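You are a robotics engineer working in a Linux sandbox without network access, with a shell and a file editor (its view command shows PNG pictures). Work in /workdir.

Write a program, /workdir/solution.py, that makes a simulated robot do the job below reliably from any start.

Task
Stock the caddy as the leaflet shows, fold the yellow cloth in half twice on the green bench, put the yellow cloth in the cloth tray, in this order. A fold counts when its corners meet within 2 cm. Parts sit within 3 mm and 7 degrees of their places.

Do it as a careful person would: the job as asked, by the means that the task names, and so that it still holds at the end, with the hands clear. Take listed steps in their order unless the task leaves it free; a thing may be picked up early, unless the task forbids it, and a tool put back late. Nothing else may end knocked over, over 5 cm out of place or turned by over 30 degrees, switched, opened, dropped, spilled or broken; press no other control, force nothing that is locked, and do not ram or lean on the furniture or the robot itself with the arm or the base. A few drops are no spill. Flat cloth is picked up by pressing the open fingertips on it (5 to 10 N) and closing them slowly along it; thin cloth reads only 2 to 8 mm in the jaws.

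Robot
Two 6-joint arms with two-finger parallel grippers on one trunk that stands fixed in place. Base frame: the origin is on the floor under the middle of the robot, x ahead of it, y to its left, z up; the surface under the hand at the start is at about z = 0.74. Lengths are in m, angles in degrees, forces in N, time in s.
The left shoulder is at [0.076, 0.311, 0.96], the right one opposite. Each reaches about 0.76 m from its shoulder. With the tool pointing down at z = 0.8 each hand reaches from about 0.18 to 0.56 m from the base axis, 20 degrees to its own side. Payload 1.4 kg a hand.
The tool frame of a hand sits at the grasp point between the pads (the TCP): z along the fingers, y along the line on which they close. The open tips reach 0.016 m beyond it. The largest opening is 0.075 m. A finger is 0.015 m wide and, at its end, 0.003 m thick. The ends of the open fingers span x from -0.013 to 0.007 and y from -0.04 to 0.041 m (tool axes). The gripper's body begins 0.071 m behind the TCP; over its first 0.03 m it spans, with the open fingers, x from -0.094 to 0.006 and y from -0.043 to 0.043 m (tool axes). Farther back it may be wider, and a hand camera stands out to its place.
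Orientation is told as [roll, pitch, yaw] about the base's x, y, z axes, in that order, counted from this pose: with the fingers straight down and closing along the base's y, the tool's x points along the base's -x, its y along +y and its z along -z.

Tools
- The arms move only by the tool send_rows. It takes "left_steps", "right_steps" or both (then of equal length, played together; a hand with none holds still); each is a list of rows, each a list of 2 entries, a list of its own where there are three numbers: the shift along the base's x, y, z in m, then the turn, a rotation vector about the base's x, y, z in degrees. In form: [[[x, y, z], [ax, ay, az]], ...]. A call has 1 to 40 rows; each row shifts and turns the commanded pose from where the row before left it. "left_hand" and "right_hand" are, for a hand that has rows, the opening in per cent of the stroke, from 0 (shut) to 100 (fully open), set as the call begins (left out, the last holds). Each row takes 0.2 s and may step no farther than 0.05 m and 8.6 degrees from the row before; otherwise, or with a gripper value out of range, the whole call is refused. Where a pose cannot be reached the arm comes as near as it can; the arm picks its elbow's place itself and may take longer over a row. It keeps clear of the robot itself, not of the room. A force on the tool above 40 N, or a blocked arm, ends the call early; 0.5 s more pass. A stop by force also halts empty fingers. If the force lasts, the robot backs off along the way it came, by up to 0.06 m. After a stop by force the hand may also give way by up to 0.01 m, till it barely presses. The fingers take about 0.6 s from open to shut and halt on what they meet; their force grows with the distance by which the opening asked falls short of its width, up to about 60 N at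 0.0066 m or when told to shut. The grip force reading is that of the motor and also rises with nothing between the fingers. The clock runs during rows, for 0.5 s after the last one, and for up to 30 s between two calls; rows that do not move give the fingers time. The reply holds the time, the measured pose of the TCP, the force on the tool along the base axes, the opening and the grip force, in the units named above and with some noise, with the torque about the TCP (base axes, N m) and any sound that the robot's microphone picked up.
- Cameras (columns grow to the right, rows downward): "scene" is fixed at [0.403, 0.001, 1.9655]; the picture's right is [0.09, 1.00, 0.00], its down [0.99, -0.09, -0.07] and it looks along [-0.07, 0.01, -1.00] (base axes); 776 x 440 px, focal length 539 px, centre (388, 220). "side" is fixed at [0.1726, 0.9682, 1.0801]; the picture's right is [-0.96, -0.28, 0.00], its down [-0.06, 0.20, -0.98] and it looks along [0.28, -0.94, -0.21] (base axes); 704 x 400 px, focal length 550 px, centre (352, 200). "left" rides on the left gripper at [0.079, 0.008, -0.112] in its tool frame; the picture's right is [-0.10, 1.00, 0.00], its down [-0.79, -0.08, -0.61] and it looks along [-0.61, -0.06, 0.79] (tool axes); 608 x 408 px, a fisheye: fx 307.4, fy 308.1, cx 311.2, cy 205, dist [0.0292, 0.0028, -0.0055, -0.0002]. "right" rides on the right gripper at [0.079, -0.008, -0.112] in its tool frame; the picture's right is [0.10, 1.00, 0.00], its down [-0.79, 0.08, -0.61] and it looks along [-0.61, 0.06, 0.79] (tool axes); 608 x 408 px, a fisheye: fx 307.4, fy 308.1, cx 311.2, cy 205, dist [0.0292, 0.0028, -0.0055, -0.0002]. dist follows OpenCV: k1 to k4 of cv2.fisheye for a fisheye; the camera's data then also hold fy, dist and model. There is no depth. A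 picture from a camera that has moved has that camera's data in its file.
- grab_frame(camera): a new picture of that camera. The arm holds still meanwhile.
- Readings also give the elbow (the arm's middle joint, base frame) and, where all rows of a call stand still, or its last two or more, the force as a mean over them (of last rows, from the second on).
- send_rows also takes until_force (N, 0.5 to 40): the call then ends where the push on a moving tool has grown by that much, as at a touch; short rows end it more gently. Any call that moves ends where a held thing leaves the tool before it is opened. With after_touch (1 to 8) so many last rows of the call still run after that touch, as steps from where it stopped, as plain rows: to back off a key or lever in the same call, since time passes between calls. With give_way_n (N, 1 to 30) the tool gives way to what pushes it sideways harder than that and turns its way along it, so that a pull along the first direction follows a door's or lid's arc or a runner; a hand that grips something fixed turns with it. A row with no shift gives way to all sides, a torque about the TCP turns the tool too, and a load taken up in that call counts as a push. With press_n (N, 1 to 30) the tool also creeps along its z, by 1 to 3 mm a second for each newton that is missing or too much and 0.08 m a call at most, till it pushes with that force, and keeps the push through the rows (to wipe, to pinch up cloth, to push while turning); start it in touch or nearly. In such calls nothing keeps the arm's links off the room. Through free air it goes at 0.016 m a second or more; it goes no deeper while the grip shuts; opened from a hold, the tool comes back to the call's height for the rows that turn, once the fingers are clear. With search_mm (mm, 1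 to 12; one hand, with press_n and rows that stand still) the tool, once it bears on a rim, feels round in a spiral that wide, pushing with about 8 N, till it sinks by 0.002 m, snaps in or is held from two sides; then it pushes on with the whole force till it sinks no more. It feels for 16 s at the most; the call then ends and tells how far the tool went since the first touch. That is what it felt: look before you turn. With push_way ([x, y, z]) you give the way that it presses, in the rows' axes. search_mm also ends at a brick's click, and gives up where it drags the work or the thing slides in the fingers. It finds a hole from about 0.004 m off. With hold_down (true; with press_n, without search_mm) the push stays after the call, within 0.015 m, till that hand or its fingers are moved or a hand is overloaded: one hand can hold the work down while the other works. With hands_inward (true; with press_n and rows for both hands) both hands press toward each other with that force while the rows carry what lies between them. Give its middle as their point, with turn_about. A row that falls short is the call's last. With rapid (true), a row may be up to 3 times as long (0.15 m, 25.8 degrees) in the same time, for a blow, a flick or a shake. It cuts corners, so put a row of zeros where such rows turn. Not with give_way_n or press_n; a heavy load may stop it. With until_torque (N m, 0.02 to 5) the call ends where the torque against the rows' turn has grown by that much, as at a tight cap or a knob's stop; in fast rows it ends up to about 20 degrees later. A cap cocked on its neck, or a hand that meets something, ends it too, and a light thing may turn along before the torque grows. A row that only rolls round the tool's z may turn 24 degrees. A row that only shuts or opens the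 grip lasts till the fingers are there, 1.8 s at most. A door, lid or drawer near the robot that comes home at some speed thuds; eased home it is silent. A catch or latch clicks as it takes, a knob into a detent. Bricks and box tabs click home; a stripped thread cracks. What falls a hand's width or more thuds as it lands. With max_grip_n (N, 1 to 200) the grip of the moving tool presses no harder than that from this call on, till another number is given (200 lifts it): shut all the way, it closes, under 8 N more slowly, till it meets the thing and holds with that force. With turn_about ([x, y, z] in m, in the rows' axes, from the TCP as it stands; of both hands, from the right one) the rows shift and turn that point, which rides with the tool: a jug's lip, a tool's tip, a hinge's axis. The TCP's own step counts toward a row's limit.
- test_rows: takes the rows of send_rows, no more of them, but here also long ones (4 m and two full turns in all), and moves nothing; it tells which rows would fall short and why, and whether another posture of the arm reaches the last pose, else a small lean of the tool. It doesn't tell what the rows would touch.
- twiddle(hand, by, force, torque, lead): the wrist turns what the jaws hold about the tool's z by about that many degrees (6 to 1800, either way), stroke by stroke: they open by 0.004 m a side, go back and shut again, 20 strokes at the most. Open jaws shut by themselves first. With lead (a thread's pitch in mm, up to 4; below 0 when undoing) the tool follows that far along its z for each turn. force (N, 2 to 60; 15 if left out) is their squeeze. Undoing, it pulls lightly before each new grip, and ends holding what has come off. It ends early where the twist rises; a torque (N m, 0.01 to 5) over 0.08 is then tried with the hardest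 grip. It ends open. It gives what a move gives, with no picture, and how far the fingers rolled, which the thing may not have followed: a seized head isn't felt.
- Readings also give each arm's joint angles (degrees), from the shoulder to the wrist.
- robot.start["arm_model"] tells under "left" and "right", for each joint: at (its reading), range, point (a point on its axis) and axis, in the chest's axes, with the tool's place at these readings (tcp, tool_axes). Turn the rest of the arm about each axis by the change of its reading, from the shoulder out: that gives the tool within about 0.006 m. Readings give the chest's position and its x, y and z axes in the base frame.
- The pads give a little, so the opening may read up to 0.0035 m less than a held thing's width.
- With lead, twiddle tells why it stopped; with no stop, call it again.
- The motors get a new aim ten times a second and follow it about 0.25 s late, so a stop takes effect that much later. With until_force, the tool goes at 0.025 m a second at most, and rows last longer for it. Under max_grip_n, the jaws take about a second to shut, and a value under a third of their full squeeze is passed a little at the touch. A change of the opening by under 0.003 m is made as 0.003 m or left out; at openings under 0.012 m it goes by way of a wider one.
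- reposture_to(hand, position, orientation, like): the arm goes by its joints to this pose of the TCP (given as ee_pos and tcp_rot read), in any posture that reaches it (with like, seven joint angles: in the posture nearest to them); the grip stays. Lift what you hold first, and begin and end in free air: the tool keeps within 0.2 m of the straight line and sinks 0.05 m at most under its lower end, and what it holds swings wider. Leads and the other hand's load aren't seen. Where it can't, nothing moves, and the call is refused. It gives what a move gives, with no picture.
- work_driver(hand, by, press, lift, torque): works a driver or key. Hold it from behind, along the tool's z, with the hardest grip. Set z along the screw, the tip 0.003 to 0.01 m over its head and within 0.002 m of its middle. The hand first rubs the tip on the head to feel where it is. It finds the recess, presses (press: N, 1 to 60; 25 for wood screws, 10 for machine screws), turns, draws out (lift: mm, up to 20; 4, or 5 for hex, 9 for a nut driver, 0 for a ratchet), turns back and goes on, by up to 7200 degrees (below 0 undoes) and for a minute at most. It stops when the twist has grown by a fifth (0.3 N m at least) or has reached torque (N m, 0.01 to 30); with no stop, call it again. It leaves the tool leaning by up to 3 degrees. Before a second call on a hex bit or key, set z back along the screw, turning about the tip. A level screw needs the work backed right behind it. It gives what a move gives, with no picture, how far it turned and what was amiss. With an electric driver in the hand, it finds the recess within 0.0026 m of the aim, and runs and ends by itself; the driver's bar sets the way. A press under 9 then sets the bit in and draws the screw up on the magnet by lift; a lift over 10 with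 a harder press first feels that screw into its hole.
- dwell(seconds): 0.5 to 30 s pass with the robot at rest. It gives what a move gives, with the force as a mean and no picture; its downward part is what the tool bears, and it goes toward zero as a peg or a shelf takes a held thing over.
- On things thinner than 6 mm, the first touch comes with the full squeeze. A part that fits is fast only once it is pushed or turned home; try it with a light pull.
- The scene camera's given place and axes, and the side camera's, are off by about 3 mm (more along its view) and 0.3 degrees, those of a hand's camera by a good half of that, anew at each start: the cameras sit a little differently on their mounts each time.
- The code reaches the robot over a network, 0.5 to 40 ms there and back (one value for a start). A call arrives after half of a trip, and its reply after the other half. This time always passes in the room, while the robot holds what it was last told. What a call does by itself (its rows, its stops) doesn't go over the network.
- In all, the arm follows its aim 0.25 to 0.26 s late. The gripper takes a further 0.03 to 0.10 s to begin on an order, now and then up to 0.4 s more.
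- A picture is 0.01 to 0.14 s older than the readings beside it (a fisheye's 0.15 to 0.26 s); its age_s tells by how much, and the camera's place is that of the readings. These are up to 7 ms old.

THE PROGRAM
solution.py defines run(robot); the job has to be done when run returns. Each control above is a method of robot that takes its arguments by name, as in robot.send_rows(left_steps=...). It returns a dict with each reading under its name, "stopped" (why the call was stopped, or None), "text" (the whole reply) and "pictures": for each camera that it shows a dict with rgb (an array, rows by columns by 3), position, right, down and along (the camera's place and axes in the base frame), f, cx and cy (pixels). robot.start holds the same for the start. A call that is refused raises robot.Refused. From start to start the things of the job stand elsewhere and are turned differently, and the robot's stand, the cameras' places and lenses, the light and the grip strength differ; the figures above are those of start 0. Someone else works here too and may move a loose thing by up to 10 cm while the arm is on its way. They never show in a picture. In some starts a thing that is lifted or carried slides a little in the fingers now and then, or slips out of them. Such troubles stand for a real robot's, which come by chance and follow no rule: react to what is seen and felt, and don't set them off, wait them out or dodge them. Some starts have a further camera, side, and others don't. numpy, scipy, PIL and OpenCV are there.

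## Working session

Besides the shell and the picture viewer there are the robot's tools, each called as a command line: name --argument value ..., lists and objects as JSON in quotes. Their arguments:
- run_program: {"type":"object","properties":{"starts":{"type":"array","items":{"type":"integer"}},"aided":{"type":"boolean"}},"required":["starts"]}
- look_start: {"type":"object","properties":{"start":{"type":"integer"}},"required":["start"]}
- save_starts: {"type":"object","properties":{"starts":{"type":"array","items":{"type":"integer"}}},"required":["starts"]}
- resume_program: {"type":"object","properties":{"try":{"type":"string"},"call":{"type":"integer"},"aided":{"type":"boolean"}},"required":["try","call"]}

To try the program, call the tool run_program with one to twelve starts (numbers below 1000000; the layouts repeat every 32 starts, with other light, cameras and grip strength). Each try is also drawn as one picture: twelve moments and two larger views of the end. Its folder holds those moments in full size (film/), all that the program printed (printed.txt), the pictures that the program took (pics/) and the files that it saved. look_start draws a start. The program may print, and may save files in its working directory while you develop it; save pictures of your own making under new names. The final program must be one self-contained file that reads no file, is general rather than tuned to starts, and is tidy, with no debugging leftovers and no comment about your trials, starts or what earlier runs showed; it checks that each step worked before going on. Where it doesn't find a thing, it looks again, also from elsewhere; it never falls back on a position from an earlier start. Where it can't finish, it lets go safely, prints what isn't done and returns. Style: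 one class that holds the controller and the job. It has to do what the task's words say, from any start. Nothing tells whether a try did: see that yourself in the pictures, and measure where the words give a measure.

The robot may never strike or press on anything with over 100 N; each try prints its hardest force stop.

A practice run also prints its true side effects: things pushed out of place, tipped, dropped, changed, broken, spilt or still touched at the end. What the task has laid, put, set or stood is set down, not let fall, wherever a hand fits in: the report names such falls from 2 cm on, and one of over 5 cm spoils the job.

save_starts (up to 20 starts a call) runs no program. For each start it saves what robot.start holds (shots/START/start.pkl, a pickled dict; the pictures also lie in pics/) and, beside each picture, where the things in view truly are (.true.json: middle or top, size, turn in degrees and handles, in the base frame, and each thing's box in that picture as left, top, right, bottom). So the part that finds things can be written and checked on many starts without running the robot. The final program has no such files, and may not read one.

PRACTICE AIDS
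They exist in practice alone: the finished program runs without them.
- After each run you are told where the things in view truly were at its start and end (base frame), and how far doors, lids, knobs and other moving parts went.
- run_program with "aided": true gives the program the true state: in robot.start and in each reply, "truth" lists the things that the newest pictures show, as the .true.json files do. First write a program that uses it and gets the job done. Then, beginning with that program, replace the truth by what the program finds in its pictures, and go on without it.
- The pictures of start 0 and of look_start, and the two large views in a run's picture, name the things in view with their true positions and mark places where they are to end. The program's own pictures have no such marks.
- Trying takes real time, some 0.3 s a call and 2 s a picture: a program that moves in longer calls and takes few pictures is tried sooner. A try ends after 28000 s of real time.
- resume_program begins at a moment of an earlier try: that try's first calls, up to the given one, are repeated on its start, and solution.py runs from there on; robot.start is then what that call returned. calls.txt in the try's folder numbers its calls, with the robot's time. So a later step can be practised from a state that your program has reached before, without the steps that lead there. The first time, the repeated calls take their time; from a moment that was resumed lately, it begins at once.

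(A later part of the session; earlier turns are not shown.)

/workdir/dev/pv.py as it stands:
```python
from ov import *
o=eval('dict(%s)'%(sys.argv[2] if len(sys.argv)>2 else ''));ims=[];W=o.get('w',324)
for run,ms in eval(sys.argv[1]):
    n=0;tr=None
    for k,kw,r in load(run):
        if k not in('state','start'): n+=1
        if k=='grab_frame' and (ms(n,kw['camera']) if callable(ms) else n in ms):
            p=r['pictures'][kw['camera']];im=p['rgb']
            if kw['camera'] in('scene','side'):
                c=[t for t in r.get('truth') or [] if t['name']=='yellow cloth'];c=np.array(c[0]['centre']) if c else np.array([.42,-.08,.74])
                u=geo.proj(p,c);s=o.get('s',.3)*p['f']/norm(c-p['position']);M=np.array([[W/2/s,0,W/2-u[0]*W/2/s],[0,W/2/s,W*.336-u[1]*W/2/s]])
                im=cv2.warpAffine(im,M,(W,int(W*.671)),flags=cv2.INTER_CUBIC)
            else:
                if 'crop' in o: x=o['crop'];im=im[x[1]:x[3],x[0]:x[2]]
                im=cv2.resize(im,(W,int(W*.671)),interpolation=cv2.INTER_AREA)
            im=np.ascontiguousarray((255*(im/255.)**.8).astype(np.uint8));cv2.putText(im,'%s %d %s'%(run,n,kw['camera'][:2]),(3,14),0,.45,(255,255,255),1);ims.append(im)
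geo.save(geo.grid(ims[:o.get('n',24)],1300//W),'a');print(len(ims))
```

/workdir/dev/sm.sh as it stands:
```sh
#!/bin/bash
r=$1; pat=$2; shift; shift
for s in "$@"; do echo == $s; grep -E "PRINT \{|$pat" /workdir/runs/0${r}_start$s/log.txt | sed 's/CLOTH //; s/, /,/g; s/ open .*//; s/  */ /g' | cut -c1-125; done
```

run_program --starts '[7,39,29,61,3,35,26,58,10,42,19,51]' --aided true

```text
start 7: the program ran to its end; ended at 77 s after 38 calls; force stops 0; side effects: none; picture: runs/021_start7/film.png
truly, at the start (base frame, m): caddy middle [0.574, 0.314, 0.757], turned 98.0 degrees; blue tissue pack middle [0.458, 0.481, 0.775], turned 38.0 degrees; red air blower middle [0.371, 0.548, 0.797], turned 51.0 degrees; dropper bottle middle [0.38, 0.383, 0.787], turned 57.0 degrees; purple inspection torch middle [0.302, 0.396, 0.775], turned -173.0 degrees; swab tube middle [0.286, 0.45, 0.779], turned 27.0 degrees; finger cot jar middle [0.385, 0.454, 0.77], turned -137.0 degrees; yellow cloth middle [0.488, 0.025, 0.742], its own corners [[0.329, 0.161, 0.741], [0.353, -0.134, 0.741], [0.646, -0.095, 0.741], [0.625, 0.171, 0.741]], 95% lying open; green bench top [0.63, 0.05, 0.74], turned 90.0 degrees; cloth tray top [0.421, -0.315, 0.744], turned 101.0 degrees; cloth tray middle [0.421, -0.315, 0.751], turned -79.0 degrees
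truly, at the end (base frame, m): caddy middle [0.574, 0.314, 0.757], turned 98.0 degrees; blue tissue pack middle [0.458, 0.481, 0.775], turned 38.0 degrees; red air blower middle [0.371, 0.548, 0.797], turned 51.0 degrees; dropper bottle middle [0.38, 0.383, 0.787], turned 57.0 degrees; purple inspection torch middle [0.302, 0.396, 0.775], turned -173.0 degrees; swab tube middle [0.286, 0.45, 0.779], turned 27.0 degrees; finger cot jar middle [0.385, 0.454, 0.77], turned -137.0 degrees; yellow cloth middle [0.485, 0.026, 0.742], its own corners [[0.323, 0.16, 0.741], [0.353, -0.135, 0.741], [0.643, -0.097, 0.741], [0.618, 0.179, 0.741]], 97% lying open; green bench top [0.63, 0.05, 0.74], turned 90.0 degrees; cloth tray top [0.421, -0.315, 0.744], turned 101.0 degrees; cloth tray middle [0.421, -0.315, 0.751], turned -79.0 degrees
{'p': (0.02, 0.035, 0.035), 'w': (0.028, 0.07, 0.07), 'lean': (3, 15, 25), 'off': (0.008, 0.065, 0.06)}
EXC RuntimeError('stopped in row 5 (right hand): the held thing left the tool; the commanded pose is now the measured one')

start 39: the program ran to its end; ended at 80 s after 38 calls; force stops 0; side effects: ck cloth is still touched; picture: runs/021_start39/film.png
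truly, at the start (base frame, m): caddy middle [0.574, 0.314, 0.757], turned 98.0 degrees; blue tissue pack middle [0.458, 0.481, 0.775], turned 38.0 degrees; red air blower middle [0.371, 0.548, 0.797], turned 51.0 degrees; dropper bottle middle [0.38, 0.383, 0.787], turned 57.0 degrees; purple inspection torch middle [0.302, 0.396, 0.775], turned -173.0 degrees; swab tube middle [0.286, 0.45, 0.779], turned 27.0 degrees; finger cot jar middle [0.385, 0.454, 0.77], turned -137.0 degrees; yellow cloth middle [0.488, 0.025, 0.742], its own corners [[0.329, 0.161, 0.741], [0.353, -0.134, 0.741], [0.646, -0.095, 0.741], [0.625, 0.171, 0.741]], 95% lying open; green bench top [0.63, 0.05, 0.74], turned 90.0 degrees; cloth tray top [0.421, -0.315, 0.744], turned 101.0 degrees; cloth tray middle [0.421, -0.315, 0.751], turned -79.0 degrees
truly, at the end (base frame, m): caddy middle [0.574, 0.314, 0.757], turned 98.0 degrees; blue tissue pack middle [0.458, 0.481, 0.775], turned 38.0 degrees; red air blower middle [0.371, 0.548, 0.797], turned 51.0 degrees; dropper bottle middle [0.38, 0.383, 0.787], turned 57.0 degrees; purple inspection torch middle [0.302, 0.396, 0.775], turned -173.0 degrees; swab tube middle [0.286, 0.45, 0.779], turned 27.0 degrees; finger cot jar middle [0.385, 0.454, 0.77], turned -137.0 degrees; yellow cloth middle [0.484, 0.026, 0.742], its own corners [[0.35, 0.161, 0.765], [0.343, -0.124, 0.743], [0.638, -0.11, 0.741], [0.613, 0.184, 0.741]], 95% lying open; green bench top [0.63, 0.05, 0.74], turned 90.0 degrees; cloth tray top [0.421, -0.315, 0.744], turned 101.0 degrees; cloth tray middle [0.421, -0.315, 0.751], turned -79.0 degrees; caddy leaflet middle [0.797, 0.17, 0.873], turned -82.0 degrees
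{'p': (0.025, 0.035, 0.035), 'w': (0.033, 0.07, 0.07), 'lean': (3, 25, 30), 'off': (0.008, 0.065, 0.06)}
EXC RuntimeError('stopped in row 6 (right hand): the held thing left the tool; the commanded pose is now the measured one')

start 29: the program ran to its end; ended at 76 s after 38 calls; force stops 0; side effects: none; picture: runs/021_start29/film.png
truly, at the start (base frame, m): caddy middle [0.534, 0.373, 0.757], turned -53.0 degrees; blue tissue pack middle [0.345, 0.459, 0.775], turned 62.0 degrees; red air blower middle [0.509, 0.14, 0.797], turned 52.0 degrees; dropper bottle middle [0.343, 0.284, 0.787], turned 119.0 degrees; purple inspection torch middle [0.33, 0.197, 0.775], turned -144.0 degrees; swab tube middle [0.423, 0.214, 0.779], turned 150.0 degrees; finger cot jar middle [0.249, 0.204, 0.77], turned 116.0 degrees; yellow cloth middle [0.425, -0.063, 0.742], its own corners [[0.256, 0.06, 0.741], [0.303, -0.232, 0.741], [0.592, -0.171, 0.741], [0.551, 0.093, 0.741]], 95% lying open; green bench top [0.63, -0.05, 0.74], turned 90.0 degrees; cloth tray top [0.536, -0.376, 0.744], turned 111.0 degrees; red grating case middle [0.4, 0.91, 0.749], turned -98.0 degrees
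truly, at the end (base frame, m): caddy middle [0.534, 0.373, 0.757], turned -53.0 degrees; blue tissue pack middle [0.345, 0.459, 0.775], turned 62.0 degrees; red air blower middle [0.509, 0.14, 0.797], turned 52.0 degrees; dropper bottle middle [0.343, 0.284, 0.787], turned 119.0 degrees; purple inspection torch middle [0.33, 0.197, 0.775], turned -144.0 degrees; swab tube middle [0.423, 0.214, 0.779], turned 150.0 degrees; finger cot jar middle [0.249, 0.204, 0.77], turned 116.0 degrees; yellow cloth middle [0.422, -0.062, 0.742], its own corners [[0.253, 0.062, 0.741], [0.3, -0.233, 0.741], [0.59, -0.172, 0.741], [0.545, 0.099, 0.741]], 97% lying open; green bench top [0.63, -0.05, 0.74], turned 90.0 degrees; cloth tray top [0.536, -0.376, 0.744], turned 111.0 degrees; cloth tray middle [0.536, -0.376, 0.751], turned -69.0 degrees
{'p': (0.015, 0.035, 0.035), 'w': (0.023, 0.07, 0.07), 'lean': (3, 10, 22), 'off': (0.008, 0.065, 0.06), 'corner': 0.07}
EXC RuntimeError('stopped in row 5 (left hand): the held thing left the tool; the commanded pose is now the measured one')

start 61: the program ran to its end; ended at 185 s after 107 calls; force stops 0; side effects: none; picture: runs/021_start61/film.png
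truly, at the start (base frame, m): caddy middle [0.534, 0.373, 0.757], turned -53.0 degrees; blue tissue pack middle [0.345, 0.459, 0.775], turned 62.0 degrees; red air blower middle [0.509, 0.14, 0.797], turned 52.0 degrees; dropper bottle middle [0.343, 0.284, 0.787], turned 119.0 degrees; purple inspection torch middle [0.33, 0.197, 0.775], turned -144.0 degrees; swab tube middle [0.423, 0.214, 0.779], turned 150.0 degrees; finger cot jar middle [0.249, 0.204, 0.77], turned 116.0 degrees; yellow cloth middle [0.425, -0.063, 0.742], its own corners [[0.256, 0.06, 0.741], [0.303, -0.232, 0.741], [0.592, -0.171, 0.741], [0.551, 0.093, 0.741]], 95% lying open; green bench top [0.63, -0.05, 0.74], turned 90.0 degrees; cloth tray top [0.536, -0.376, 0.744], turned 111.0 degrees; cloth tray middle [0.536, -0.376, 0.751], turned -69.0 degrees
truly, at the end (base frame, m): caddy middle [0.534, 0.373, 0.757], turned -53.0 degrees; blue tissue pack middle [0.345, 0.459, 0.775], turned 62.0 degrees; red air blower middle [0.509, 0.14, 0.797], turned 52.0 degrees; dropper bottle middle [0.343, 0.284, 0.787], turned 119.0 degrees; purple inspection torch middle [0.33, 0.197, 0.775], turned -144.0 degrees; swab tube middle [0.423, 0.214, 0.779], turned 150.0 degrees; finger cot jar middle [0.249, 0.204, 0.77], turned 116.0 degrees; yellow cloth middle [0.499, -0.347, 0.759], its own corners [[0.512, -0.22, 0.75], [0.624, -0.411, 0.756], [0.631, -0.414, 0.751], [0.519, -0.238, 0.745]], 33% lying open; green bench top [0.63, -0.05, 0.74], turned 90.0 degrees; cloth tray top [0.536, -0.376, 0.744], turned 111.0 degrees; cloth tray middle [0.536, -0.376, 0.751], turned -69.0 degrees
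{'p': (0.03, 0.035, 0.035), 'w': (0.038, 0.07, 0.07), 'lean': (3, 15, 22), 'off': (0.008, 0.065, 0.06), 'iron': 0.017, 'corner': 0.21}
FOLD1 [-16.  -9.  15.] [-1.  2.  4.]
FOLD2 [[-14, -9, -1], [8, -33, 0], [9, -35, -4], [-2, 77, 5]] 113
TRAY [[-60, 101, 0], [52, -90, 6], [60, -93, 0], [-52, 83, -6]] 228

start 3: the program ran to its end; ended at 77 s after 37 calls; force stops 0; side effects: ck cloth is still touched; picture: runs/021_start3/film.png
truly, at the start (base frame, m): caddy middle [0.551, 0.327, 0.757], turned 92.0 degrees; blue tissue pack middle [0.369, 0.578, 0.775], turned -3.0 degrees; red air blower middle [0.496, 0.544, 0.797], turned -48.0 degrees; dropper bottle middle [0.377, 0.332, 0.787], turned 12.0 degrees; purple inspection torch middle [0.445, 0.308, 0.775], turned 104.0 degrees; swab tube middle [0.417, 0.39, 0.779], turned 87.0 degrees; finger cot jar middle [0.325, 0.434, 0.77], turned 38.0 degrees; yellow cloth middle [0.471, 0.031, 0.742], its own corners [[0.326, 0.181, 0.741], [0.321, -0.115, 0.741], [0.617, -0.104, 0.741], [0.622, 0.163, 0.741]], 95% lying open; green bench top [0.68, 0.05, 0.74], turned 90.0 degrees; cloth tray top [0.537, -0.242, 0.744], turned 102.0 degrees; cloth tray middle [0.537, -0.242, 0.751], turned -78.0 degrees
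truly, at the end (base frame, m): caddy middle [0.551, 0.327, 0.757], turned 92.0 degrees; blue tissue pack middle [0.369, 0.578, 0.775], turned -3.0 degrees; red air blower middle [0.496, 0.544, 0.797], turned -48.0 degrees; dropper bottle middle [0.377, 0.332, 0.787], turned 12.0 degrees; purple inspection torch middle [0.445, 0.308, 0.775], turned 104.0 degrees; swab tube middle [0.417, 0.39, 0.779], turned 87.0 degrees; finger cot jar middle [0.325, 0.434, 0.77], turned 38.0 degrees; yellow cloth middle [0.463, 0.025, 0.742], its own corners [[0.312, 0.169, 0.741], [0.336, -0.114, 0.765], [0.609, -0.113, 0.741], [0.607, 0.173, 0.741]], 96% lying open; green bench top [0.68, 0.05, 0.74], turned 90.0 degrees; cloth tray top [0.537, -0.242, 0.744], turned 102.0 degrees; cloth tray middle [0.537, -0.242, 0.751], turned -78.0 degrees
{'p': (0.02, 0.035, 0.035), 'w': (0.028, 0.07, 0.07), 'lean': (6, 15, 25), 'off': (0.012, 0.065, 0.06), 'g': 20}
EXC RuntimeError('stopped in row 5 (left hand): the held thing left the tool; the commanded pose is now the measured one')

start 35: the program ran to its end; ended at 104 s after 57 calls; force stops 0; side effects: none; picture: runs/021_start35/film.png
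truly, at the start (base frame, m): caddy middle [0.551, 0.327, 0.757], turned 92.0 degrees; blue tissue pack middle [0.369, 0.579, 0.775], turned -3.0 degrees; red air blower middle [0.496, 0.544, 0.797], turned -48.0 degrees; dropper bottle middle [0.377, 0.333, 0.787], turned 12.0 degrees; purple inspection torch middle [0.444, 0.308, 0.775], turned 104.0 degrees; swab tube middle [0.417, 0.39, 0.779], turned 87.0 degrees; finger cot jar middle [0.325, 0.434, 0.77], turned 38.0 degrees; yellow cloth middle [0.471, 0.031, 0.742], its own corners [[0.326, 0.182, 0.741], [0.321, -0.114, 0.741], [0.617, -0.104, 0.741], [0.622, 0.163, 0.741]], 95% lying open; green bench top [0.68, 0.05, 0.74], turned 90.0 degrees; cloth tray top [0.537, -0.241, 0.744], turned 102.0 degrees; cloth tray middle [0.537, -0.241, 0.751], turned -78.0 degrees
truly, at the end (base frame, m): caddy middle [0.551, 0.327, 0.757], turned 92.0 degrees; blue tissue pack middle [0.369, 0.579, 0.775], turned -3.0 degrees; red air blower middle [0.496, 0.544, 0.797], turned -48.0 degrees; dropper bottle middle [0.377, 0.333, 0.787], turned 12.0 degrees; purple inspection torch middle [0.444, 0.308, 0.775], turned 104.0 degrees; swab tube middle [0.417, 0.39, 0.779], turned 87.0 degrees; finger cot jar middle [0.325, 0.434, 0.77], turned 38.0 degrees; yellow cloth middle [0.435, 0.034, 0.742], its own corners [[0.476, 0.19, 0.743], [0.52, -0.101, 0.747], [0.529, -0.103, 0.741], [0.487, 0.194, 0.741]], 52% lying open; green bench top [0.68, 0.05, 0.74], turned 90.0 degrees; cloth tray top [0.537, -0.241, 0.744], turned 102.0 degrees
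{'p': (0.025, 0.035, 0.035), 'w': (0.033, 0.07, 0.07), 'lean': (3, 20, 20), 'off': (0.006, 0.065, 0.06), 'iron': 0.015, 'corner': 0.07}
FOLD1 [-11.  -4.   2.] [-9.  2.  6.]
EXC RuntimeError('there is no room to fold the cloth')

start 26: the program ran to its end; ended at 79 s after 38 calls; force stops 0; side effects: none; picture: runs/021_start26/film.png
truly, at the start (base frame, m): caddy middle [0.504, 0.213, 0.757], turned -114.0 degrees; blue tissue pack middle [0.373, 0.302, 0.775], turned 168.0 degrees; red air blower middle [0.433, 0.499, 0.797], turned -83.0 degrees; dropper bottle middle [0.304, 0.25, 0.787], turned 143.0 degrees; purple inspection torch middle [0.32, 0.43, 0.775], turned -65.0 degrees; swab tube middle [0.527, 0.37, 0.779], turned -106.0 degrees; finger cot jar middle [0.291, 0.146, 0.77], turned -176.0 degrees; yellow cloth middle [0.488, -0.074, 0.742], its own corners [[0.318, 0.048, 0.741], [0.367, -0.244, 0.741], [0.655, -0.181, 0.741], [0.613, 0.083, 0.741]], 95% lying open; green bench top [0.63, -0.05, 0.74], turned 90.0 degrees; cloth tray top [0.424, -0.403, 0.744], turned 93.0 degrees; caddy leaflet middle [0.73, 0.203, 0.873], turned -88.0 degrees
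truly, at the end (base frame, m): caddy middle [0.504, 0.213, 0.757], turned -114.0 degrees; blue tissue pack middle [0.373, 0.302, 0.775], turned 168.0 degrees; red air blower middle [0.433, 0.499, 0.797], turned -83.0 degrees; dropper bottle middle [0.304, 0.25, 0.787], turned 143.0 degrees; purple inspection torch middle [0.32, 0.43, 0.775], turned -65.0 degrees; swab tube middle [0.527, 0.37, 0.779], turned -106.0 degrees; finger cot jar middle [0.291, 0.146, 0.77], turned -176.0 degrees; yellow cloth middle [0.487, -0.073, 0.742], its own corners [[0.321, 0.052, 0.741], [0.364, -0.243, 0.741], [0.654, -0.182, 0.741], [0.611, 0.085, 0.741]], 96% lying open; green bench top [0.63, -0.05, 0.74], turned 90.0 degrees; cloth tray top [0.424, -0.403, 0.744], turned 93.0 degrees; cloth tray middle [0.424, -0.403, 0.751], turned -87.0 degrees; caddy leaflet middle [0.73, 0.203, 0.873], turned -88.0 degrees
{'p': (0.02, 0.035, 0.035), 'w': (0.028, 0.07, 0.07), 'lean': (2, 25, 25), 'off': (0.008, 0.065, 0.06), 'corner': 0.21, 'g': 20}
EXC RuntimeError('stopped in row 5 (right hand): the held thing left the tool; the commanded pose is now the measured one')

start 58: the program ran to its end; ended at 188 s after 102 calls; force stops 0; side effects: none; picture: runs/021_start58/film.png
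truly, at the start (base frame, m): caddy middle [0.504, 0.213, 0.757], turned -114.0 degrees; blue tissue pack middle [0.373, 0.302, 0.775], turned 168.0 degrees; red air blower middle [0.433, 0.5, 0.797], turned -83.0 degrees; dropper bottle middle [0.304, 0.25, 0.787], turned 143.0 degrees; purple inspection torch middle [0.319, 0.43, 0.775], turned -65.0 degrees; swab tube middle [0.527, 0.371, 0.779], turned -106.0 degrees; finger cot jar middle [0.291, 0.146, 0.77], turned -176.0 degrees; yellow cloth middle [0.488, -0.074, 0.742], its own corners [[0.318, 0.048, 0.741], [0.367, -0.244, 0.741], [0.655, -0.18, 0.741], [0.612, 0.083, 0.741]], 95% lying open; green bench top [0.63, -0.05, 0.74], turned 90.0 degrees; cloth tray top [0.424, -0.403, 0.744], turned 93.0 degrees; caddy leaflet middle [0.73, 0.203, 0.873], turned -88.0 degrees
truly, at the end (base frame, m): caddy middle [0.504, 0.213, 0.757], turned -114.0 degrees; blue tissue pack middle [0.373, 0.302, 0.775], turned 168.0 degrees; red air blower middle [0.433, 0.5, 0.797], turned -83.0 degrees; dropper bottle middle [0.304, 0.25, 0.787], turned 143.0 degrees; purple inspection torch middle [0.319, 0.43, 0.775], turned -65.0 degrees; swab tube middle [0.527, 0.371, 0.779], turned -106.0 degrees; finger cot jar middle [0.291, 0.146, 0.77], turned -176.0 degrees; yellow cloth middle [0.501, -0.127, 0.745], its own corners [[0.447, -0.014, 0.741], [0.356, -0.238, 0.741], [0.646, -0.215, 0.741], [0.548, -0.135, 0.743]], 58% lying open; green bench top [0.63, -0.05, 0.74], turned 90.0 degrees; cloth tray top [0.424, -0.403, 0.744], turned 93.0 degrees; cloth tray middle [0.424, -0.403, 0.751], turned -87.0 degrees
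{'p': (0.015, 0.035, 0.035), 'w': (0.023, 0.07, 0.07), 'lean': (6, 10, 30), 'off': (0.008, 0.065, 0.06)}
FOLD1 [-288.  -48.    0.] [-288.  -54.    0.]
FOLD2 [[-52, 136, 0], [-144, -86, 0], [148, -64, 0], [48, 14, 2]] 294
TRAY [[-52, 136, 0], [-143, -88, 0], [147, -64, 0], [49, 16, 2]] 291

start 10: the program ran to its end; ended at 85 s after 38 calls; force stops 0; side effects: none; picture: runs/021_start10/film.png
truly, at the start (base frame, m): caddy middle [0.67, 0.238, 0.757], turned 75.0 degrees; blue tissue pack middle [0.498, 0.405, 0.775], turned -140.0 degrees; red air blower middle [0.507, 0.227, 0.797], turned 137.0 degrees; dropper bottle middle [0.409, 0.38, 0.787], turned 135.0 degrees; purple inspection torch middle [0.526, 0.155, 0.775], turned -29.0 degrees; swab tube middle [0.462, 0.164, 0.779], turned -123.0 degrees; finger cot jar middle [0.405, 0.234, 0.77], turned 8.0 degrees; yellow cloth middle [0.601, -0.083, 0.742], its own corners [[0.459, 0.07, 0.741], [0.449, -0.226, 0.741], [0.744, -0.221, 0.741], [0.754, 0.046, 0.741]], 94% lying open; green bench top [0.73, -0.05, 0.74], turned 90.0 degrees; cloth tray top [0.573, -0.418, 0.744], turned 97.0 degrees
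truly, at the end (base frame, m): caddy middle [0.67, 0.238, 0.757], turned 75.0 degrees; blue tissue pack middle [0.498, 0.405, 0.775], turned -140.0 degrees; red air blower middle [0.507, 0.227, 0.797], turned 137.0 degrees; dropper bottle middle [0.409, 0.38, 0.787], turned 135.0 degrees; purple inspection torch middle [0.526, 0.155, 0.775], turned -29.0 degrees; swab tube middle [0.462, 0.164, 0.779], turned -123.0 degrees; finger cot jar middle [0.405, 0.234, 0.77], turned 8.0 degrees; yellow cloth middle [0.594, -0.082, 0.741], its own corners [[0.453, 0.067, 0.741], [0.445, -0.225, 0.741], [0.732, -0.232, 0.741], [0.743, 0.062, 0.741]], 97% lying open; green bench top [0.73, -0.05, 0.74], turned 90.0 degrees; cloth tray top [0.573, -0.418, 0.744], turned 97.0 degrees; cloth tray middle [0.573, -0.418, 0.751], turned -83.0 degrees
{'p': (0.03, 0.035, 0.035), 'w': (0.038, 0.07, 0.07), 'lean': (3, 15, 22), 'off': (0.004, 0.065, 0.06), 'corner': 0.07, 'bite': 0.035}
EXC RuntimeError('stopped in row 5 (right hand): the held thing left the tool; the commanded pose is now the measured one')

start 42: the program ran to its end; ended at 82 s after 38 calls; force stops 0; side effects: none; picture: runs/021_start42/film.png
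truly, at the start (base frame, m): caddy middle [0.67, 0.238, 0.757], turned 75.0 degrees; blue tissue pack middle [0.497, 0.405, 0.775], turned -139.0 degrees; red air blower middle [0.507, 0.227, 0.797], turned 137.0 degrees; dropper bottle middle [0.408, 0.38, 0.787], turned 135.0 degrees; purple inspection torch middle [0.526, 0.155, 0.775], turned -29.0 degrees; swab tube middle [0.462, 0.164, 0.779], turned -123.0 degrees; finger cot jar middle [0.405, 0.234, 0.77], turned 8.0 degrees; yellow cloth middle [0.601, -0.083, 0.742], its own corners [[0.459, 0.07, 0.741], [0.449, -0.225, 0.741], [0.744, -0.22, 0.741], [0.754, 0.046, 0.741]], 94% lying open; green bench top [0.73, -0.05, 0.74], turned 90.0 degrees; cloth tray top [0.573, -0.418, 0.744], turned 97.0 degrees
truly, at the end (base frame, m): caddy middle [0.67, 0.238, 0.757], turned 75.0 degrees; blue tissue pack middle [0.497, 0.405, 0.775], turned -139.0 degrees; red air blower middle [0.507, 0.227, 0.797], turned 137.0 degrees; dropper bottle middle [0.408, 0.38, 0.787], turned 135.0 degrees; purple inspection torch middle [0.526, 0.155, 0.775], turned -29.0 degrees; swab tube middle [0.462, 0.164, 0.779], turned -123.0 degrees; finger cot jar middle [0.405, 0.234, 0.77], turned 8.0 degrees; yellow cloth middle [0.596, -0.08, 0.741], its own corners [[0.461, 0.076, 0.744], [0.437, -0.215, 0.741], [0.732, -0.232, 0.741], [0.748, 0.055, 0.741]], 98% lying open; green bench top [0.73, -0.05, 0.74], turned 90.0 degrees; cloth tray top [0.573, -0.418, 0.744], turned 97.0 degrees; cloth tray middle [0.573, -0.418, 0.751], turned -83.0 degrees
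{'p': (0.025, 0.035, 0.035), 'w': (0.033, 0.07, 0.07), 'lean': (6, 20, 20), 'off': (0.008, 0.065, 0.06)}
EXC RuntimeError('stopped in row 5 (right hand): the held thing left the tool; the commanded pose is now the measured one')

start 19: the program ran to its end; ended at 84 s after 37 calls; force stops 0; side effects: ck cloth is still touched; picture: runs/021_start19/film.png
truly, at the start (base frame, m): caddy middle [0.698, 0.357, 0.757], turned -88.0 degrees; blue tissue pack middle [0.523, 0.41, 0.775], turned -113.0 degrees; red air blower middle [0.421, 0.367, 0.797], turned 42.0 degrees; dropper bottle middle [0.451, 0.275, 0.787], turned -1.0 degrees; purple inspection torch middle [0.411, 0.49, 0.775], turned 164.0 degrees; swab tube middle [0.499, 0.317, 0.779], turned 59.0 degrees; finger cot jar middle [0.585, 0.281, 0.77], turned 53.0 degrees; yellow cloth middle [0.593, 0.027, 0.742], its own corners [[0.424, 0.15, 0.741], [0.471, -0.142, 0.741], [0.76, -0.081, 0.741], [0.718, 0.183, 0.741]], 95% lying open; green bench top [0.73, 0.05, 0.74], turned 90.0 degrees; cloth tray top [0.532, -0.316, 0.744], turned 75.0 degrees
truly, at the end (base frame, m): caddy middle [0.698, 0.357, 0.757], turned -88.0 degrees; blue tissue pack middle [0.523, 0.41, 0.775], turned -113.0 degrees; red air blower middle [0.421, 0.367, 0.797], turned 42.0 degrees; dropper bottle middle [0.451, 0.275, 0.787], turned -1.0 degrees; purple inspection torch middle [0.411, 0.49, 0.775], turned 164.0 degrees; swab tube middle [0.499, 0.317, 0.779], turned 59.0 degrees; finger cot jar middle [0.585, 0.281, 0.77], turned 53.0 degrees; yellow cloth middle [0.584, 0.028, 0.742], its own corners [[0.436, 0.15, 0.76], [0.466, -0.144, 0.742], [0.755, -0.086, 0.741], [0.686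, 0.203, 0.741]], 95% lying open; green bench top [0.73, 0.05, 0.74], turned 90.0 degrees; cloth tray top [0.532, -0.316, 0.744], turned 75.0 degrees; cloth tray middle [0.532, -0.316, 0.751], turned -105.0 degrees
{'p': (0.02, 0.035, 0.035), 'w': (0.028, 0.07, 0.07), 'lean': (3, 25, 22), 'off': (0.008, 0.065, 0.06), 'iron': 0.012, 'corner': 0.21, 'bite': 0.02}
EXC RuntimeError('stopped in row 6 (right hand): the held thing left the tool; the commanded pose is now the measured one')

start 51: the program ran to its end; ended at 85 s after 37 calls; force stops 0; side effects: ck cloth is still touched; picture: runs/021_start51/film.png
truly, at the start (base frame, m): caddy middle [0.698, 0.357, 0.757], turned -88.0 degrees; blue tissue pack middle [0.523, 0.41, 0.775], turned -113.0 degrees; red air blower middle [0.421, 0.367, 0.797], turned 42.0 degrees; dropper bottle middle [0.451, 0.275, 0.787], turned -1.0 degrees; purple inspection torch middle [0.411, 0.49, 0.775], turned 164.0 degrees; swab tube middle [0.499, 0.317, 0.779], turned 59.0 degrees; finger cot jar middle [0.585, 0.281, 0.77], turned 53.0 degrees; yellow cloth middle [0.593, 0.027, 0.742], its own corners [[0.424, 0.15, 0.741], [0.471, -0.142, 0.741], [0.76, -0.081, 0.741], [0.718, 0.183, 0.741]], 95% lying open; green bench top [0.73, 0.05, 0.74], turned 90.0 degrees; cloth tray top [0.532, -0.316, 0.744], turned 75.0 degrees; cloth tray middle [0.532, -0.316, 0.751], turned -105.0 degrees
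truly, at the end (base frame, m): caddy middle [0.698, 0.357, 0.757], turned -88.0 degrees; blue tissue pack middle [0.523, 0.41, 0.775], turned -113.0 degrees; red air blower middle [0.421, 0.367, 0.797], turned 42.0 degrees; dropper bottle middle [0.451, 0.275, 0.787], turned -1.0 degrees; purple inspection torch middle [0.411, 0.49, 0.775], turned 164.0 degrees; swab tube middle [0.499, 0.317, 0.779], turned 59.0 degrees; finger cot jar middle [0.585, 0.281, 0.77], turned 53.0 degrees; yellow cloth middle [0.588, 0.017, 0.741], its own corners [[0.418, 0.139, 0.741], [0.485, -0.143, 0.769], [0.751, -0.106, 0.741], [0.711, 0.185, 0.741]], 98% lying open; green bench top [0.73, 0.05, 0.74], turned 90.0 degrees; cloth tray top [0.532, -0.316, 0.744], turned 75.0 degrees; cloth tray middle [0.532, -0.316, 0.751], turned -105.0 degrees
{'p': (0.018, 0.035, 0.035), 'w': (0.026, 0.07, 0.07), 'lean': (3, 15, 35), 'off': (0.008, 0.065, 0.06)}
EXC RuntimeError('stopped in row 5 (left hand): the held thing left the tool; the commanded pose is now the measured one')
```

```bash
cd /workdir/dev; ./sm.sh 21 "PINCH|pressed|pinched|lifted|PLAN|FOLD|laid|swept|iron|TRAY" 7 39 29 61 3 35 26 58 10 42 19 51 | grep -v "^PRINT {" | cut -c1-120; grep -E "SIGHT|look|CLOTH" ../runs/021_start7/log.txt | cut -c1-190
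```

```text
== 7
[20 52] PLAN1 2.0 [ 428.6 -165.9 405.4 129.2] [8,8]
[32 69] pressed [[329,161,740],[353,-134,741],[646,-95,741],[625,171,741]] top 0.765
[34 74] PINCH left soft 6.7 firm 6.7 [-1.1 1.4 10.9] right soft 5.3 firm 5.3 [-2.3 -0.9 8.4]
[35 74] pinched [[326,160,740],[354,-133,740],[643,-97,741],[618,179,741]] top 0.76
== 39
[20 53] PLAN1 2.0 [ 431.8 -166.1 409.7 129. ] [8,8]
[32 70] pressed [[329,161,741],[353,-134,741],[646,-95,741],[625,171,741]] top 0.765
[34 76] PINCH left soft 13.5 firm 6.0 [-2.5 1. 11.7] right soft 13.0 firm 4.2 [-3.1 -1.1 11.8]
[35 76] pinched [[332,159,741],[356,-133,743],[639,-106,741],[621,175,741]] top 0.758
== 29
[20 50] PLAN1 1.6 [ 435.8 -209. 411.5 86. ] [8,8]
[32 68] pressed [[256,61,741],[303,-232,740],[592,-171,741],[551,93,741]] top 0.765
[34 73] PINCH left soft 8.8 firm 8.8 [-2.6 1.7 9.9] right soft 0.0 firm 0.0 [ 0.6 0.6 11.1]
[35 73] pinched [[255,61,741],[302,-232,740],[590,-172,741],[545,99,741]] top 0.762
== 61
[20 48] PLAN1 1.6 [ 437.3 -206.4 412.3 88.5] [8,8]
[32 66] pressed [[256,60,741],[302,-232,741],[592,-171,741],[551,93,741]] top 0.764
[34 72] PINCH left soft 4.3 firm 4.3 [-0.7 1.3 12.7] right soft 13.7 firm 1.8 [-0.5 -0.7 13.2]
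[35 72] pinched [[267,53,741],[312,-230,755],[583,-179,741],[531,110,741]] top 0.755
[37 78] lifted [[292,66,837],[314,-217,852],[456,-196,741],[425,100,741]] top 0.852
[45 82] laid [[407,85,748],[432,-198,760],[471,-191,741],[433,103,741]] top 0.768
[48 85] swept [[421,92,758],[469,-190,745],[470,-191,741],[433,103,741]] top 0.758
[54 94] ironing [[420,93,742],[467,-188,747],[469,-189,741],[442,106,741]] top 0.756
[57 104] FOLD1 [[424,99,756],[466,-188,745],[467,-190,741],[440,108,741]] top 0.756
PRINT FOLD1 [-16. -9. 15.] [-1. 2. 4.]
[57 104] PLAN2 1.4 right 2 20
[65 118] pressed [[424,99,756],[466,-188,745],[467,-190,741],[440,108,741]] top 0.756
[67 126] PINCH right soft 8.3 firm 8.3 [0.3 2.8 5.2]
[68 126] pinched [[426,98,756],[466,-189,745],[467,-190,741],[437,106,741]] top 0.756
[70 130] lifted [[430,-94,829],[466,-189,745],[467,-191,741],[449,-45,758]] top 0.841
[76 135] laid [[447,-173,744],[469,-195,745],[470,-196,741],[456,-87,750]] top 0.777
[79 138] swept [[444,-179,744],[466,-203,745],[467,-205,741],[456,-93,750]] top 0.776
[82 142] FOLD2 [[444,-179,744],[466,-203,745],[467,-205,741],[456,-93,750]] top 0.776
PRINT FOLD2 [[-14,-9,-1],[8,-33,0],[9,-35,-4],[-2,77,5]] 113
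[82 142] PLAN3 2.0 (3,0,90,20)
[90 153] pressed [[446,-178,744],[467,-202,745],[469,-204,741],[457,-92,750]] top 0.776
[92 162] PINCH right soft 6.5 firm 6.5 [-0.9 -0.3 8.2]
[93 162] pinched [[444,-177,761],[470,-191,753],[463,-199,755],[461,-99,750]] top 0.775
[95 166] lifted [[544,-134,753],[461,-201,959],[460,-204,964],[504,-196,741]] top 0.971
[101 175] laid [[513,-220,751],[622,-417,765],[623,-420,771],[519,-238,745]] top 0.793
[104 179] swept [[512,-220,750],[624,-411,756],[631,-414,751],[519,-238,745]] top 0.79
[107 185] TRAY [[512,-220,750],[624,-411,756],[631,-414,751],[519,-238,745]] top 0.79
PRINT TRAY [[-60,101,0],[52,-90,6],[60,-93,0],[-52,83,-6]] 228
== 3
[20 52] PLAN1 3.0 [ 456. -117.3 461.7 178.6] [8,8]
[31 65] pressed [[326,181,741],[321,-115,741],[617,-104,741],[622,163,741]] top 0.765
[33 74] PINCH left soft 0.0 firm 0.0 [-2.2 0.8 12.1] right soft 3.2 firm 3.2 [-2.4 -0.5 11.6]
[34 74] pinched [[321,181,740],[319,-114,742],[608,-111,741],[612,172,741]] top 0.757
== 35
[20 50] PLAN1 3.2 [ 454.5 -110.9 458.5 185. ] [8,8]
[31 63] pressed [[326,182,741],[321,-114,741],[617,-104,741],[622,163,741]] top 0.765
[33 68] PINCH left soft 9.6 firm 2.3 [-1.6 -0.7 10. ] right soft 13.0 firm 4.1 [-1.1 0.6 12.6]
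[34 68] pinched [[329,180,741],[326,-114,742],[611,-112,741],[619,166,741]] top 0.759
[36 75] lifted [[329,184,840],[336,-109,838],[506,-102,741],[489,195,741]] top 0.84
[44 80] laid [[469,190,754],[489,-101,749],[517,-105,741],[491,192,741]] top 0.756
[47 84] swept [[479,189,743],[517,-101,749],[526,-103,740],[489,193,741]] top 0.755
[53 92] ironing [[478,190,741],[522,-99,748],[531,-101,741],[488,193,740]] top 0.755
[57 104] FOLD1 [[476,190,743],[520,-101,747],[529,-103,741],[487,194,741]] top 0.755
PRINT FOLD1 [-11. -4. 2.] [-9. 2. 6.]
== 26
[20 52] PLAN1 1.7 [ 431.8 -226.4 405.7 68.4] [8,8]
[32 70] pressed [[318,48,741],[367,-244,741],[655,-181,741],[613,83,741]] top 0.765
[34 75] PINCH left soft 4.3 firm 0.0 [-1.9 2.8 12.3] right soft 0.0 firm 0.0 [-1.8 0. 11.1]
[35 75] pinched [[324,49,740],[368,-244,740],[654,-182,741],[610,85,741]] top 0.763
== 58
[20 53] PLAN1 1.7 [ 428.1 -211.2 402.2 83.7] [8,8]
[32 70] pressed [[318,48,741],[366,-244,741],[655,-180,741],[612,83,741]] top 0.765
[34 79] PINCH left soft 0.0 firm 0.0 [-1.8 2.7 12.4] right soft 0.0 firm 0.0 [-1.6 -0.1 14.6]
[35 79] pinched [[312,46,740],[360,-245,740],[647,-192,741],[598,94,741]] top 0.752
[37 87] lifted [[310,46,741],[359,-246,741],[647,-192,741],[598,94,741]] top 0.752
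[45 92] laid [[310,46,741],[359,-246,741],[647,-192,741],[598,94,741]] top 0.752
[48 94] swept [[310,46,741],[359,-246,741],[647,-192,741],[598,94,741]] top 0.752
[52 105] FOLD1 [[310,46,741],[359,-246,741],[647,-192,741],[598,94,741]] top 0.752
PRINT FOLD1 [-288. -48. 0.] [-288. -54. 0.]
[52 105] PLAN2 4.2 right 2 40
[60 120] pressed [[310,46,741],[359,-246,741],[647,-192,741],[598,94,741]] top 0.752
[62 128] PINCH right soft 7.0 firm 1.2 [0.4 1.8 7.9]
[63 128] pinched [[314,49,741],[359,-244,741],[647,-196,741],[594,94,741]] top 0.751
[65 133] lifted [[399,46,744],[356,-237,741],[648,-204,741],[539,-64,782]] top 0.834
[71 138] laid [[446,-14,741],[355,-237,741],[648,-214,741],[548,-136,743]] top 0.775
[74 141] swept [[447,-15,741],[355,-237,741],[648,-215,741],[548,-137,743]] top 0.774
[77 147] FOLD2 [[447,-15,741],[355,-237,741],[648,-215,741],[548,-137,743]] top 0.774
PRINT FOLD2 [[-52,136,0],[-144,-86,0],[148,-64,0],[48,14,2]] 294
[77 147] PLAN3 2.7 (3,0,-90,30)
[85 160] pressed [[447,-15,741],[355,-237,741],[648,-215,741],[548,-137,743]] top 0.774
[87 168] PINCH right soft 0.0 firm 0.0 [-0.8 -1.7 5.4]
[88 168] pinched [[447,-14,741],[355,-237,741],[644,-215,741],[548,-136,743]] top 0.773
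[90 172] lifted [[447,-14,741],[356,-238,741],[646,-215,741],[548,-135,743]] top 0.773
[96 181] laid [[447,-14,741],[356,-238,741],[646,-215,741],[548,-135,743]] top 0.773
[99 184] swept [[447,-14,741],[356,-238,741],[646,-215,741],[548,-135,743]] top 0.773
[102 188] TRAY [[447,-14,741],[356,-238,741],[646,-215,741],[548,-135,743]] top 0.773
PRINT TRAY [[-52,136,0],[-143,-88,0],[147,-64,0],[49,16,2]] 291
== 10
[20 59] PLAN1 3.8 [ 507.6 -210.9 512.5 85.1] [14,8]
[32 76] pressed [[458,70,741],[448,-226,741],[744,-221,741],[754,46,741]] top 0.765
[34 82] PINCH left soft 14.3 firm 0.0 [-4.9 2.7 11. ] right soft 13.3 firm 0.0 [-1.7 -0.9 10.6]
[35 82] pinched [[458,68,740],[453,-226,740],[732,-232,741],[743,62,741]] top 0.75
== 42
[20 56] PLAN1 4.5 [ 510.2 -187.5 515.4 108.4] [14,8]
[32 73] pressed [[459,70,741],[449,-225,741],[744,-220,741],[754,46,741]] top 0.765
[34 79] PINCH left soft 0.9 firm 0.9 [-4.4 2.6 10.4] right soft 3.2 firm 3.2 [-1.7 0.7 12.2]
[35 79] pinched [[457,68,740],[446,-224,740],[735,-230,741],[747,55,741]] top 0.756
== 19
[20 59] PLAN1 3.6 [ 495.4 -154.5 495.4 141.5] [8,8]
[31 75] pressed [[424,150,741],[471,-142,741],[760,-81,741],[718,183,741]] top 0.765
[33 80] PINCH left soft 6.5 firm 6.5 [-2. 0.5 8.5] right soft 5.4 firm 5.4 [-1.4 -1.3 10.3]
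[34 80] pinched [[425,150,740],[472,-142,742],[757,-86,741],[715,185,741]] top 0.761
== 51
[20 60] PLAN1 3.7 [ 495.5 -151.7 495.5 144.3] [8,8]
[31 77] pressed [[424,150,740],[471,-142,741],[760,-81,741],[718,183,741]] top 0.764
[33 82] PINCH left soft 7.3 firm 7.3 [-1.1 0.5 10.1] right soft 7.8 firm 1.3 [-2.9 -0.9 11.1]
[34 82] pinched [[424,150,740],[470,-142,743],[754,-92,741],[715,185,741]] top 0.759
[4 6] look scene 1.5s 
[4 6] CLOTH start [[329, 161, 741], [353, -134, 741], [646, -95, 741], [625, 171, 741]] top 0.765 open 0.95
[6 15] look left 3.1s cad 0.74/0.74/2.0; tis 0.96/0.95/1.3
[8 18] look left 1.7s cad 0.76/0.75/2.2
[10 23] look scene 1.5s cad 0.78/0.77/1.3; tra 0.74/0.74/1.6; tis 0.86/0.85/0.7; dro 0.85/0.78/0.7; air 0.95/0.92/1.1; fin 0.85/0.81/0.2; swa 0.89/0.86/0.4; ins 0.85/0.81/0.6
[10 23] SIGHT scene [(0, 0), (0, 3), (1, 0), (1, 1), (2, 1), (2, 2), (3, 2), (3, 3)] [ 350.2 -137.3] [647.9 -97.5] [628.6 168.5] [327.2 161. ] z 0.2
[12 28] look left 2.4s cad 0.79/0.79/1.1
[12 28] SIGHT left [(1, 0), (1, 1), (2, 1), (2, 2)] [ 349.7 -136.6] [646.8 -98.5] [627.9 167.7] [326.7 161.7] z -0.5
[14 32] look left 1.8s 
[14 32] SIGHT left [(0, 0), (0, 3), (1, 0), (1, 1), (2, 1), (2, 2)] [ 349.6 -138.1] [646.2 -97.8] [627.3 168.1] [326.4 161.8] z 0.1
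[17 44] look right 2.6s 
[17 44] SIGHT right [(1, 0), (1, 1), (2, 1), (2, 2), (3, 2)] [ 349.7 -138.1] [646.4 -97.7] [627.3 167.7] [326.3 162.9] z 1.0
[19 47] look right 2.2s 
[19 47] SIGHT right [(1, 0), (1, 1), (2, 1), (2, 2)] [ 350.1 -137.2] [646.3 -96.2] [627.6 168.3] [326.5 163.1] z -0.2
[24 63] look left 1.7s 
[24 63] SIGHT left [(0, 3), (1, 0), (1, 1), (2, 1), (2, 2), (3, 2), (3, 3)] [ 349.6 -137.4] [645.9 -96.5] [626.9 168. ] [326.8 162. ] z 0.3
[25 63] look right 2.4s 
[25 63] SIGHT right [(0, 0), (0, 3), (1, 0), (1, 1), (2, 1), (2, 2), (3, 3)] [ 350.3 -136.3] [646.4 -96. ] [627.1 168.9] [327.5 162.2] z 0.7
[27 65] look left 1.5s 
[27 65] SIGHT left [(1, 0), (1, 1), (2, 1), (2, 2), (3, 2), (3, 3)] [ 350.2 -136.4] [646.6 -96. ] [627.  168.8] [327.6 161.9] z 0.1
[28 65] look right 1.9s 
[28 65] SIGHT right [(0, 0), (0, 3), (1, 0), (1, 1), (2, 1), (2, 2)] [ 350.7 -136.4] [646.6 -95.6] [627.3 169.1] [327.6 162. ] z -1.3
[30 66] look left 1.6s 
[30 66] SIGHT left [(1, 0), (1, 1), (3, 2), (3, 3)] [ 350.6 -136.5] [646.5 -95.7] [627.2 169. ] [327.7 161.7] z -0.0
[31 66] look right 2.3s 
[31 66] SIGHT right [(0, 0), (0, 3), (1, 0), (2, 1), (2, 2)] [ 350.8 -136.4] [646.6 -95.5] [627.4 169.2] [327.8 161.7] z -0.5
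[32 69] CLOTH pressed [[329, 161, 740], [353, -134, 741], [646, -95, 741], [625, 171, 741]] top 0.765 open 0.95
[35 74] CLOTH pinched [[326, 160, 740], [354, -133, 740], [643, -97, 741], [618, 179, 741]] top 0.76 open 0.97
```

```bash
cd /workdir/dev; python pv.py "[('21:7',[30,31,35]),('21:39',[30,31,35]),('21:61',[30,31,35,37]),('21:10',[30,31,35]),('21:35',[29,30,34,36])]" "w=324,crop=(160,170,460,372)"
```

```text
17
```

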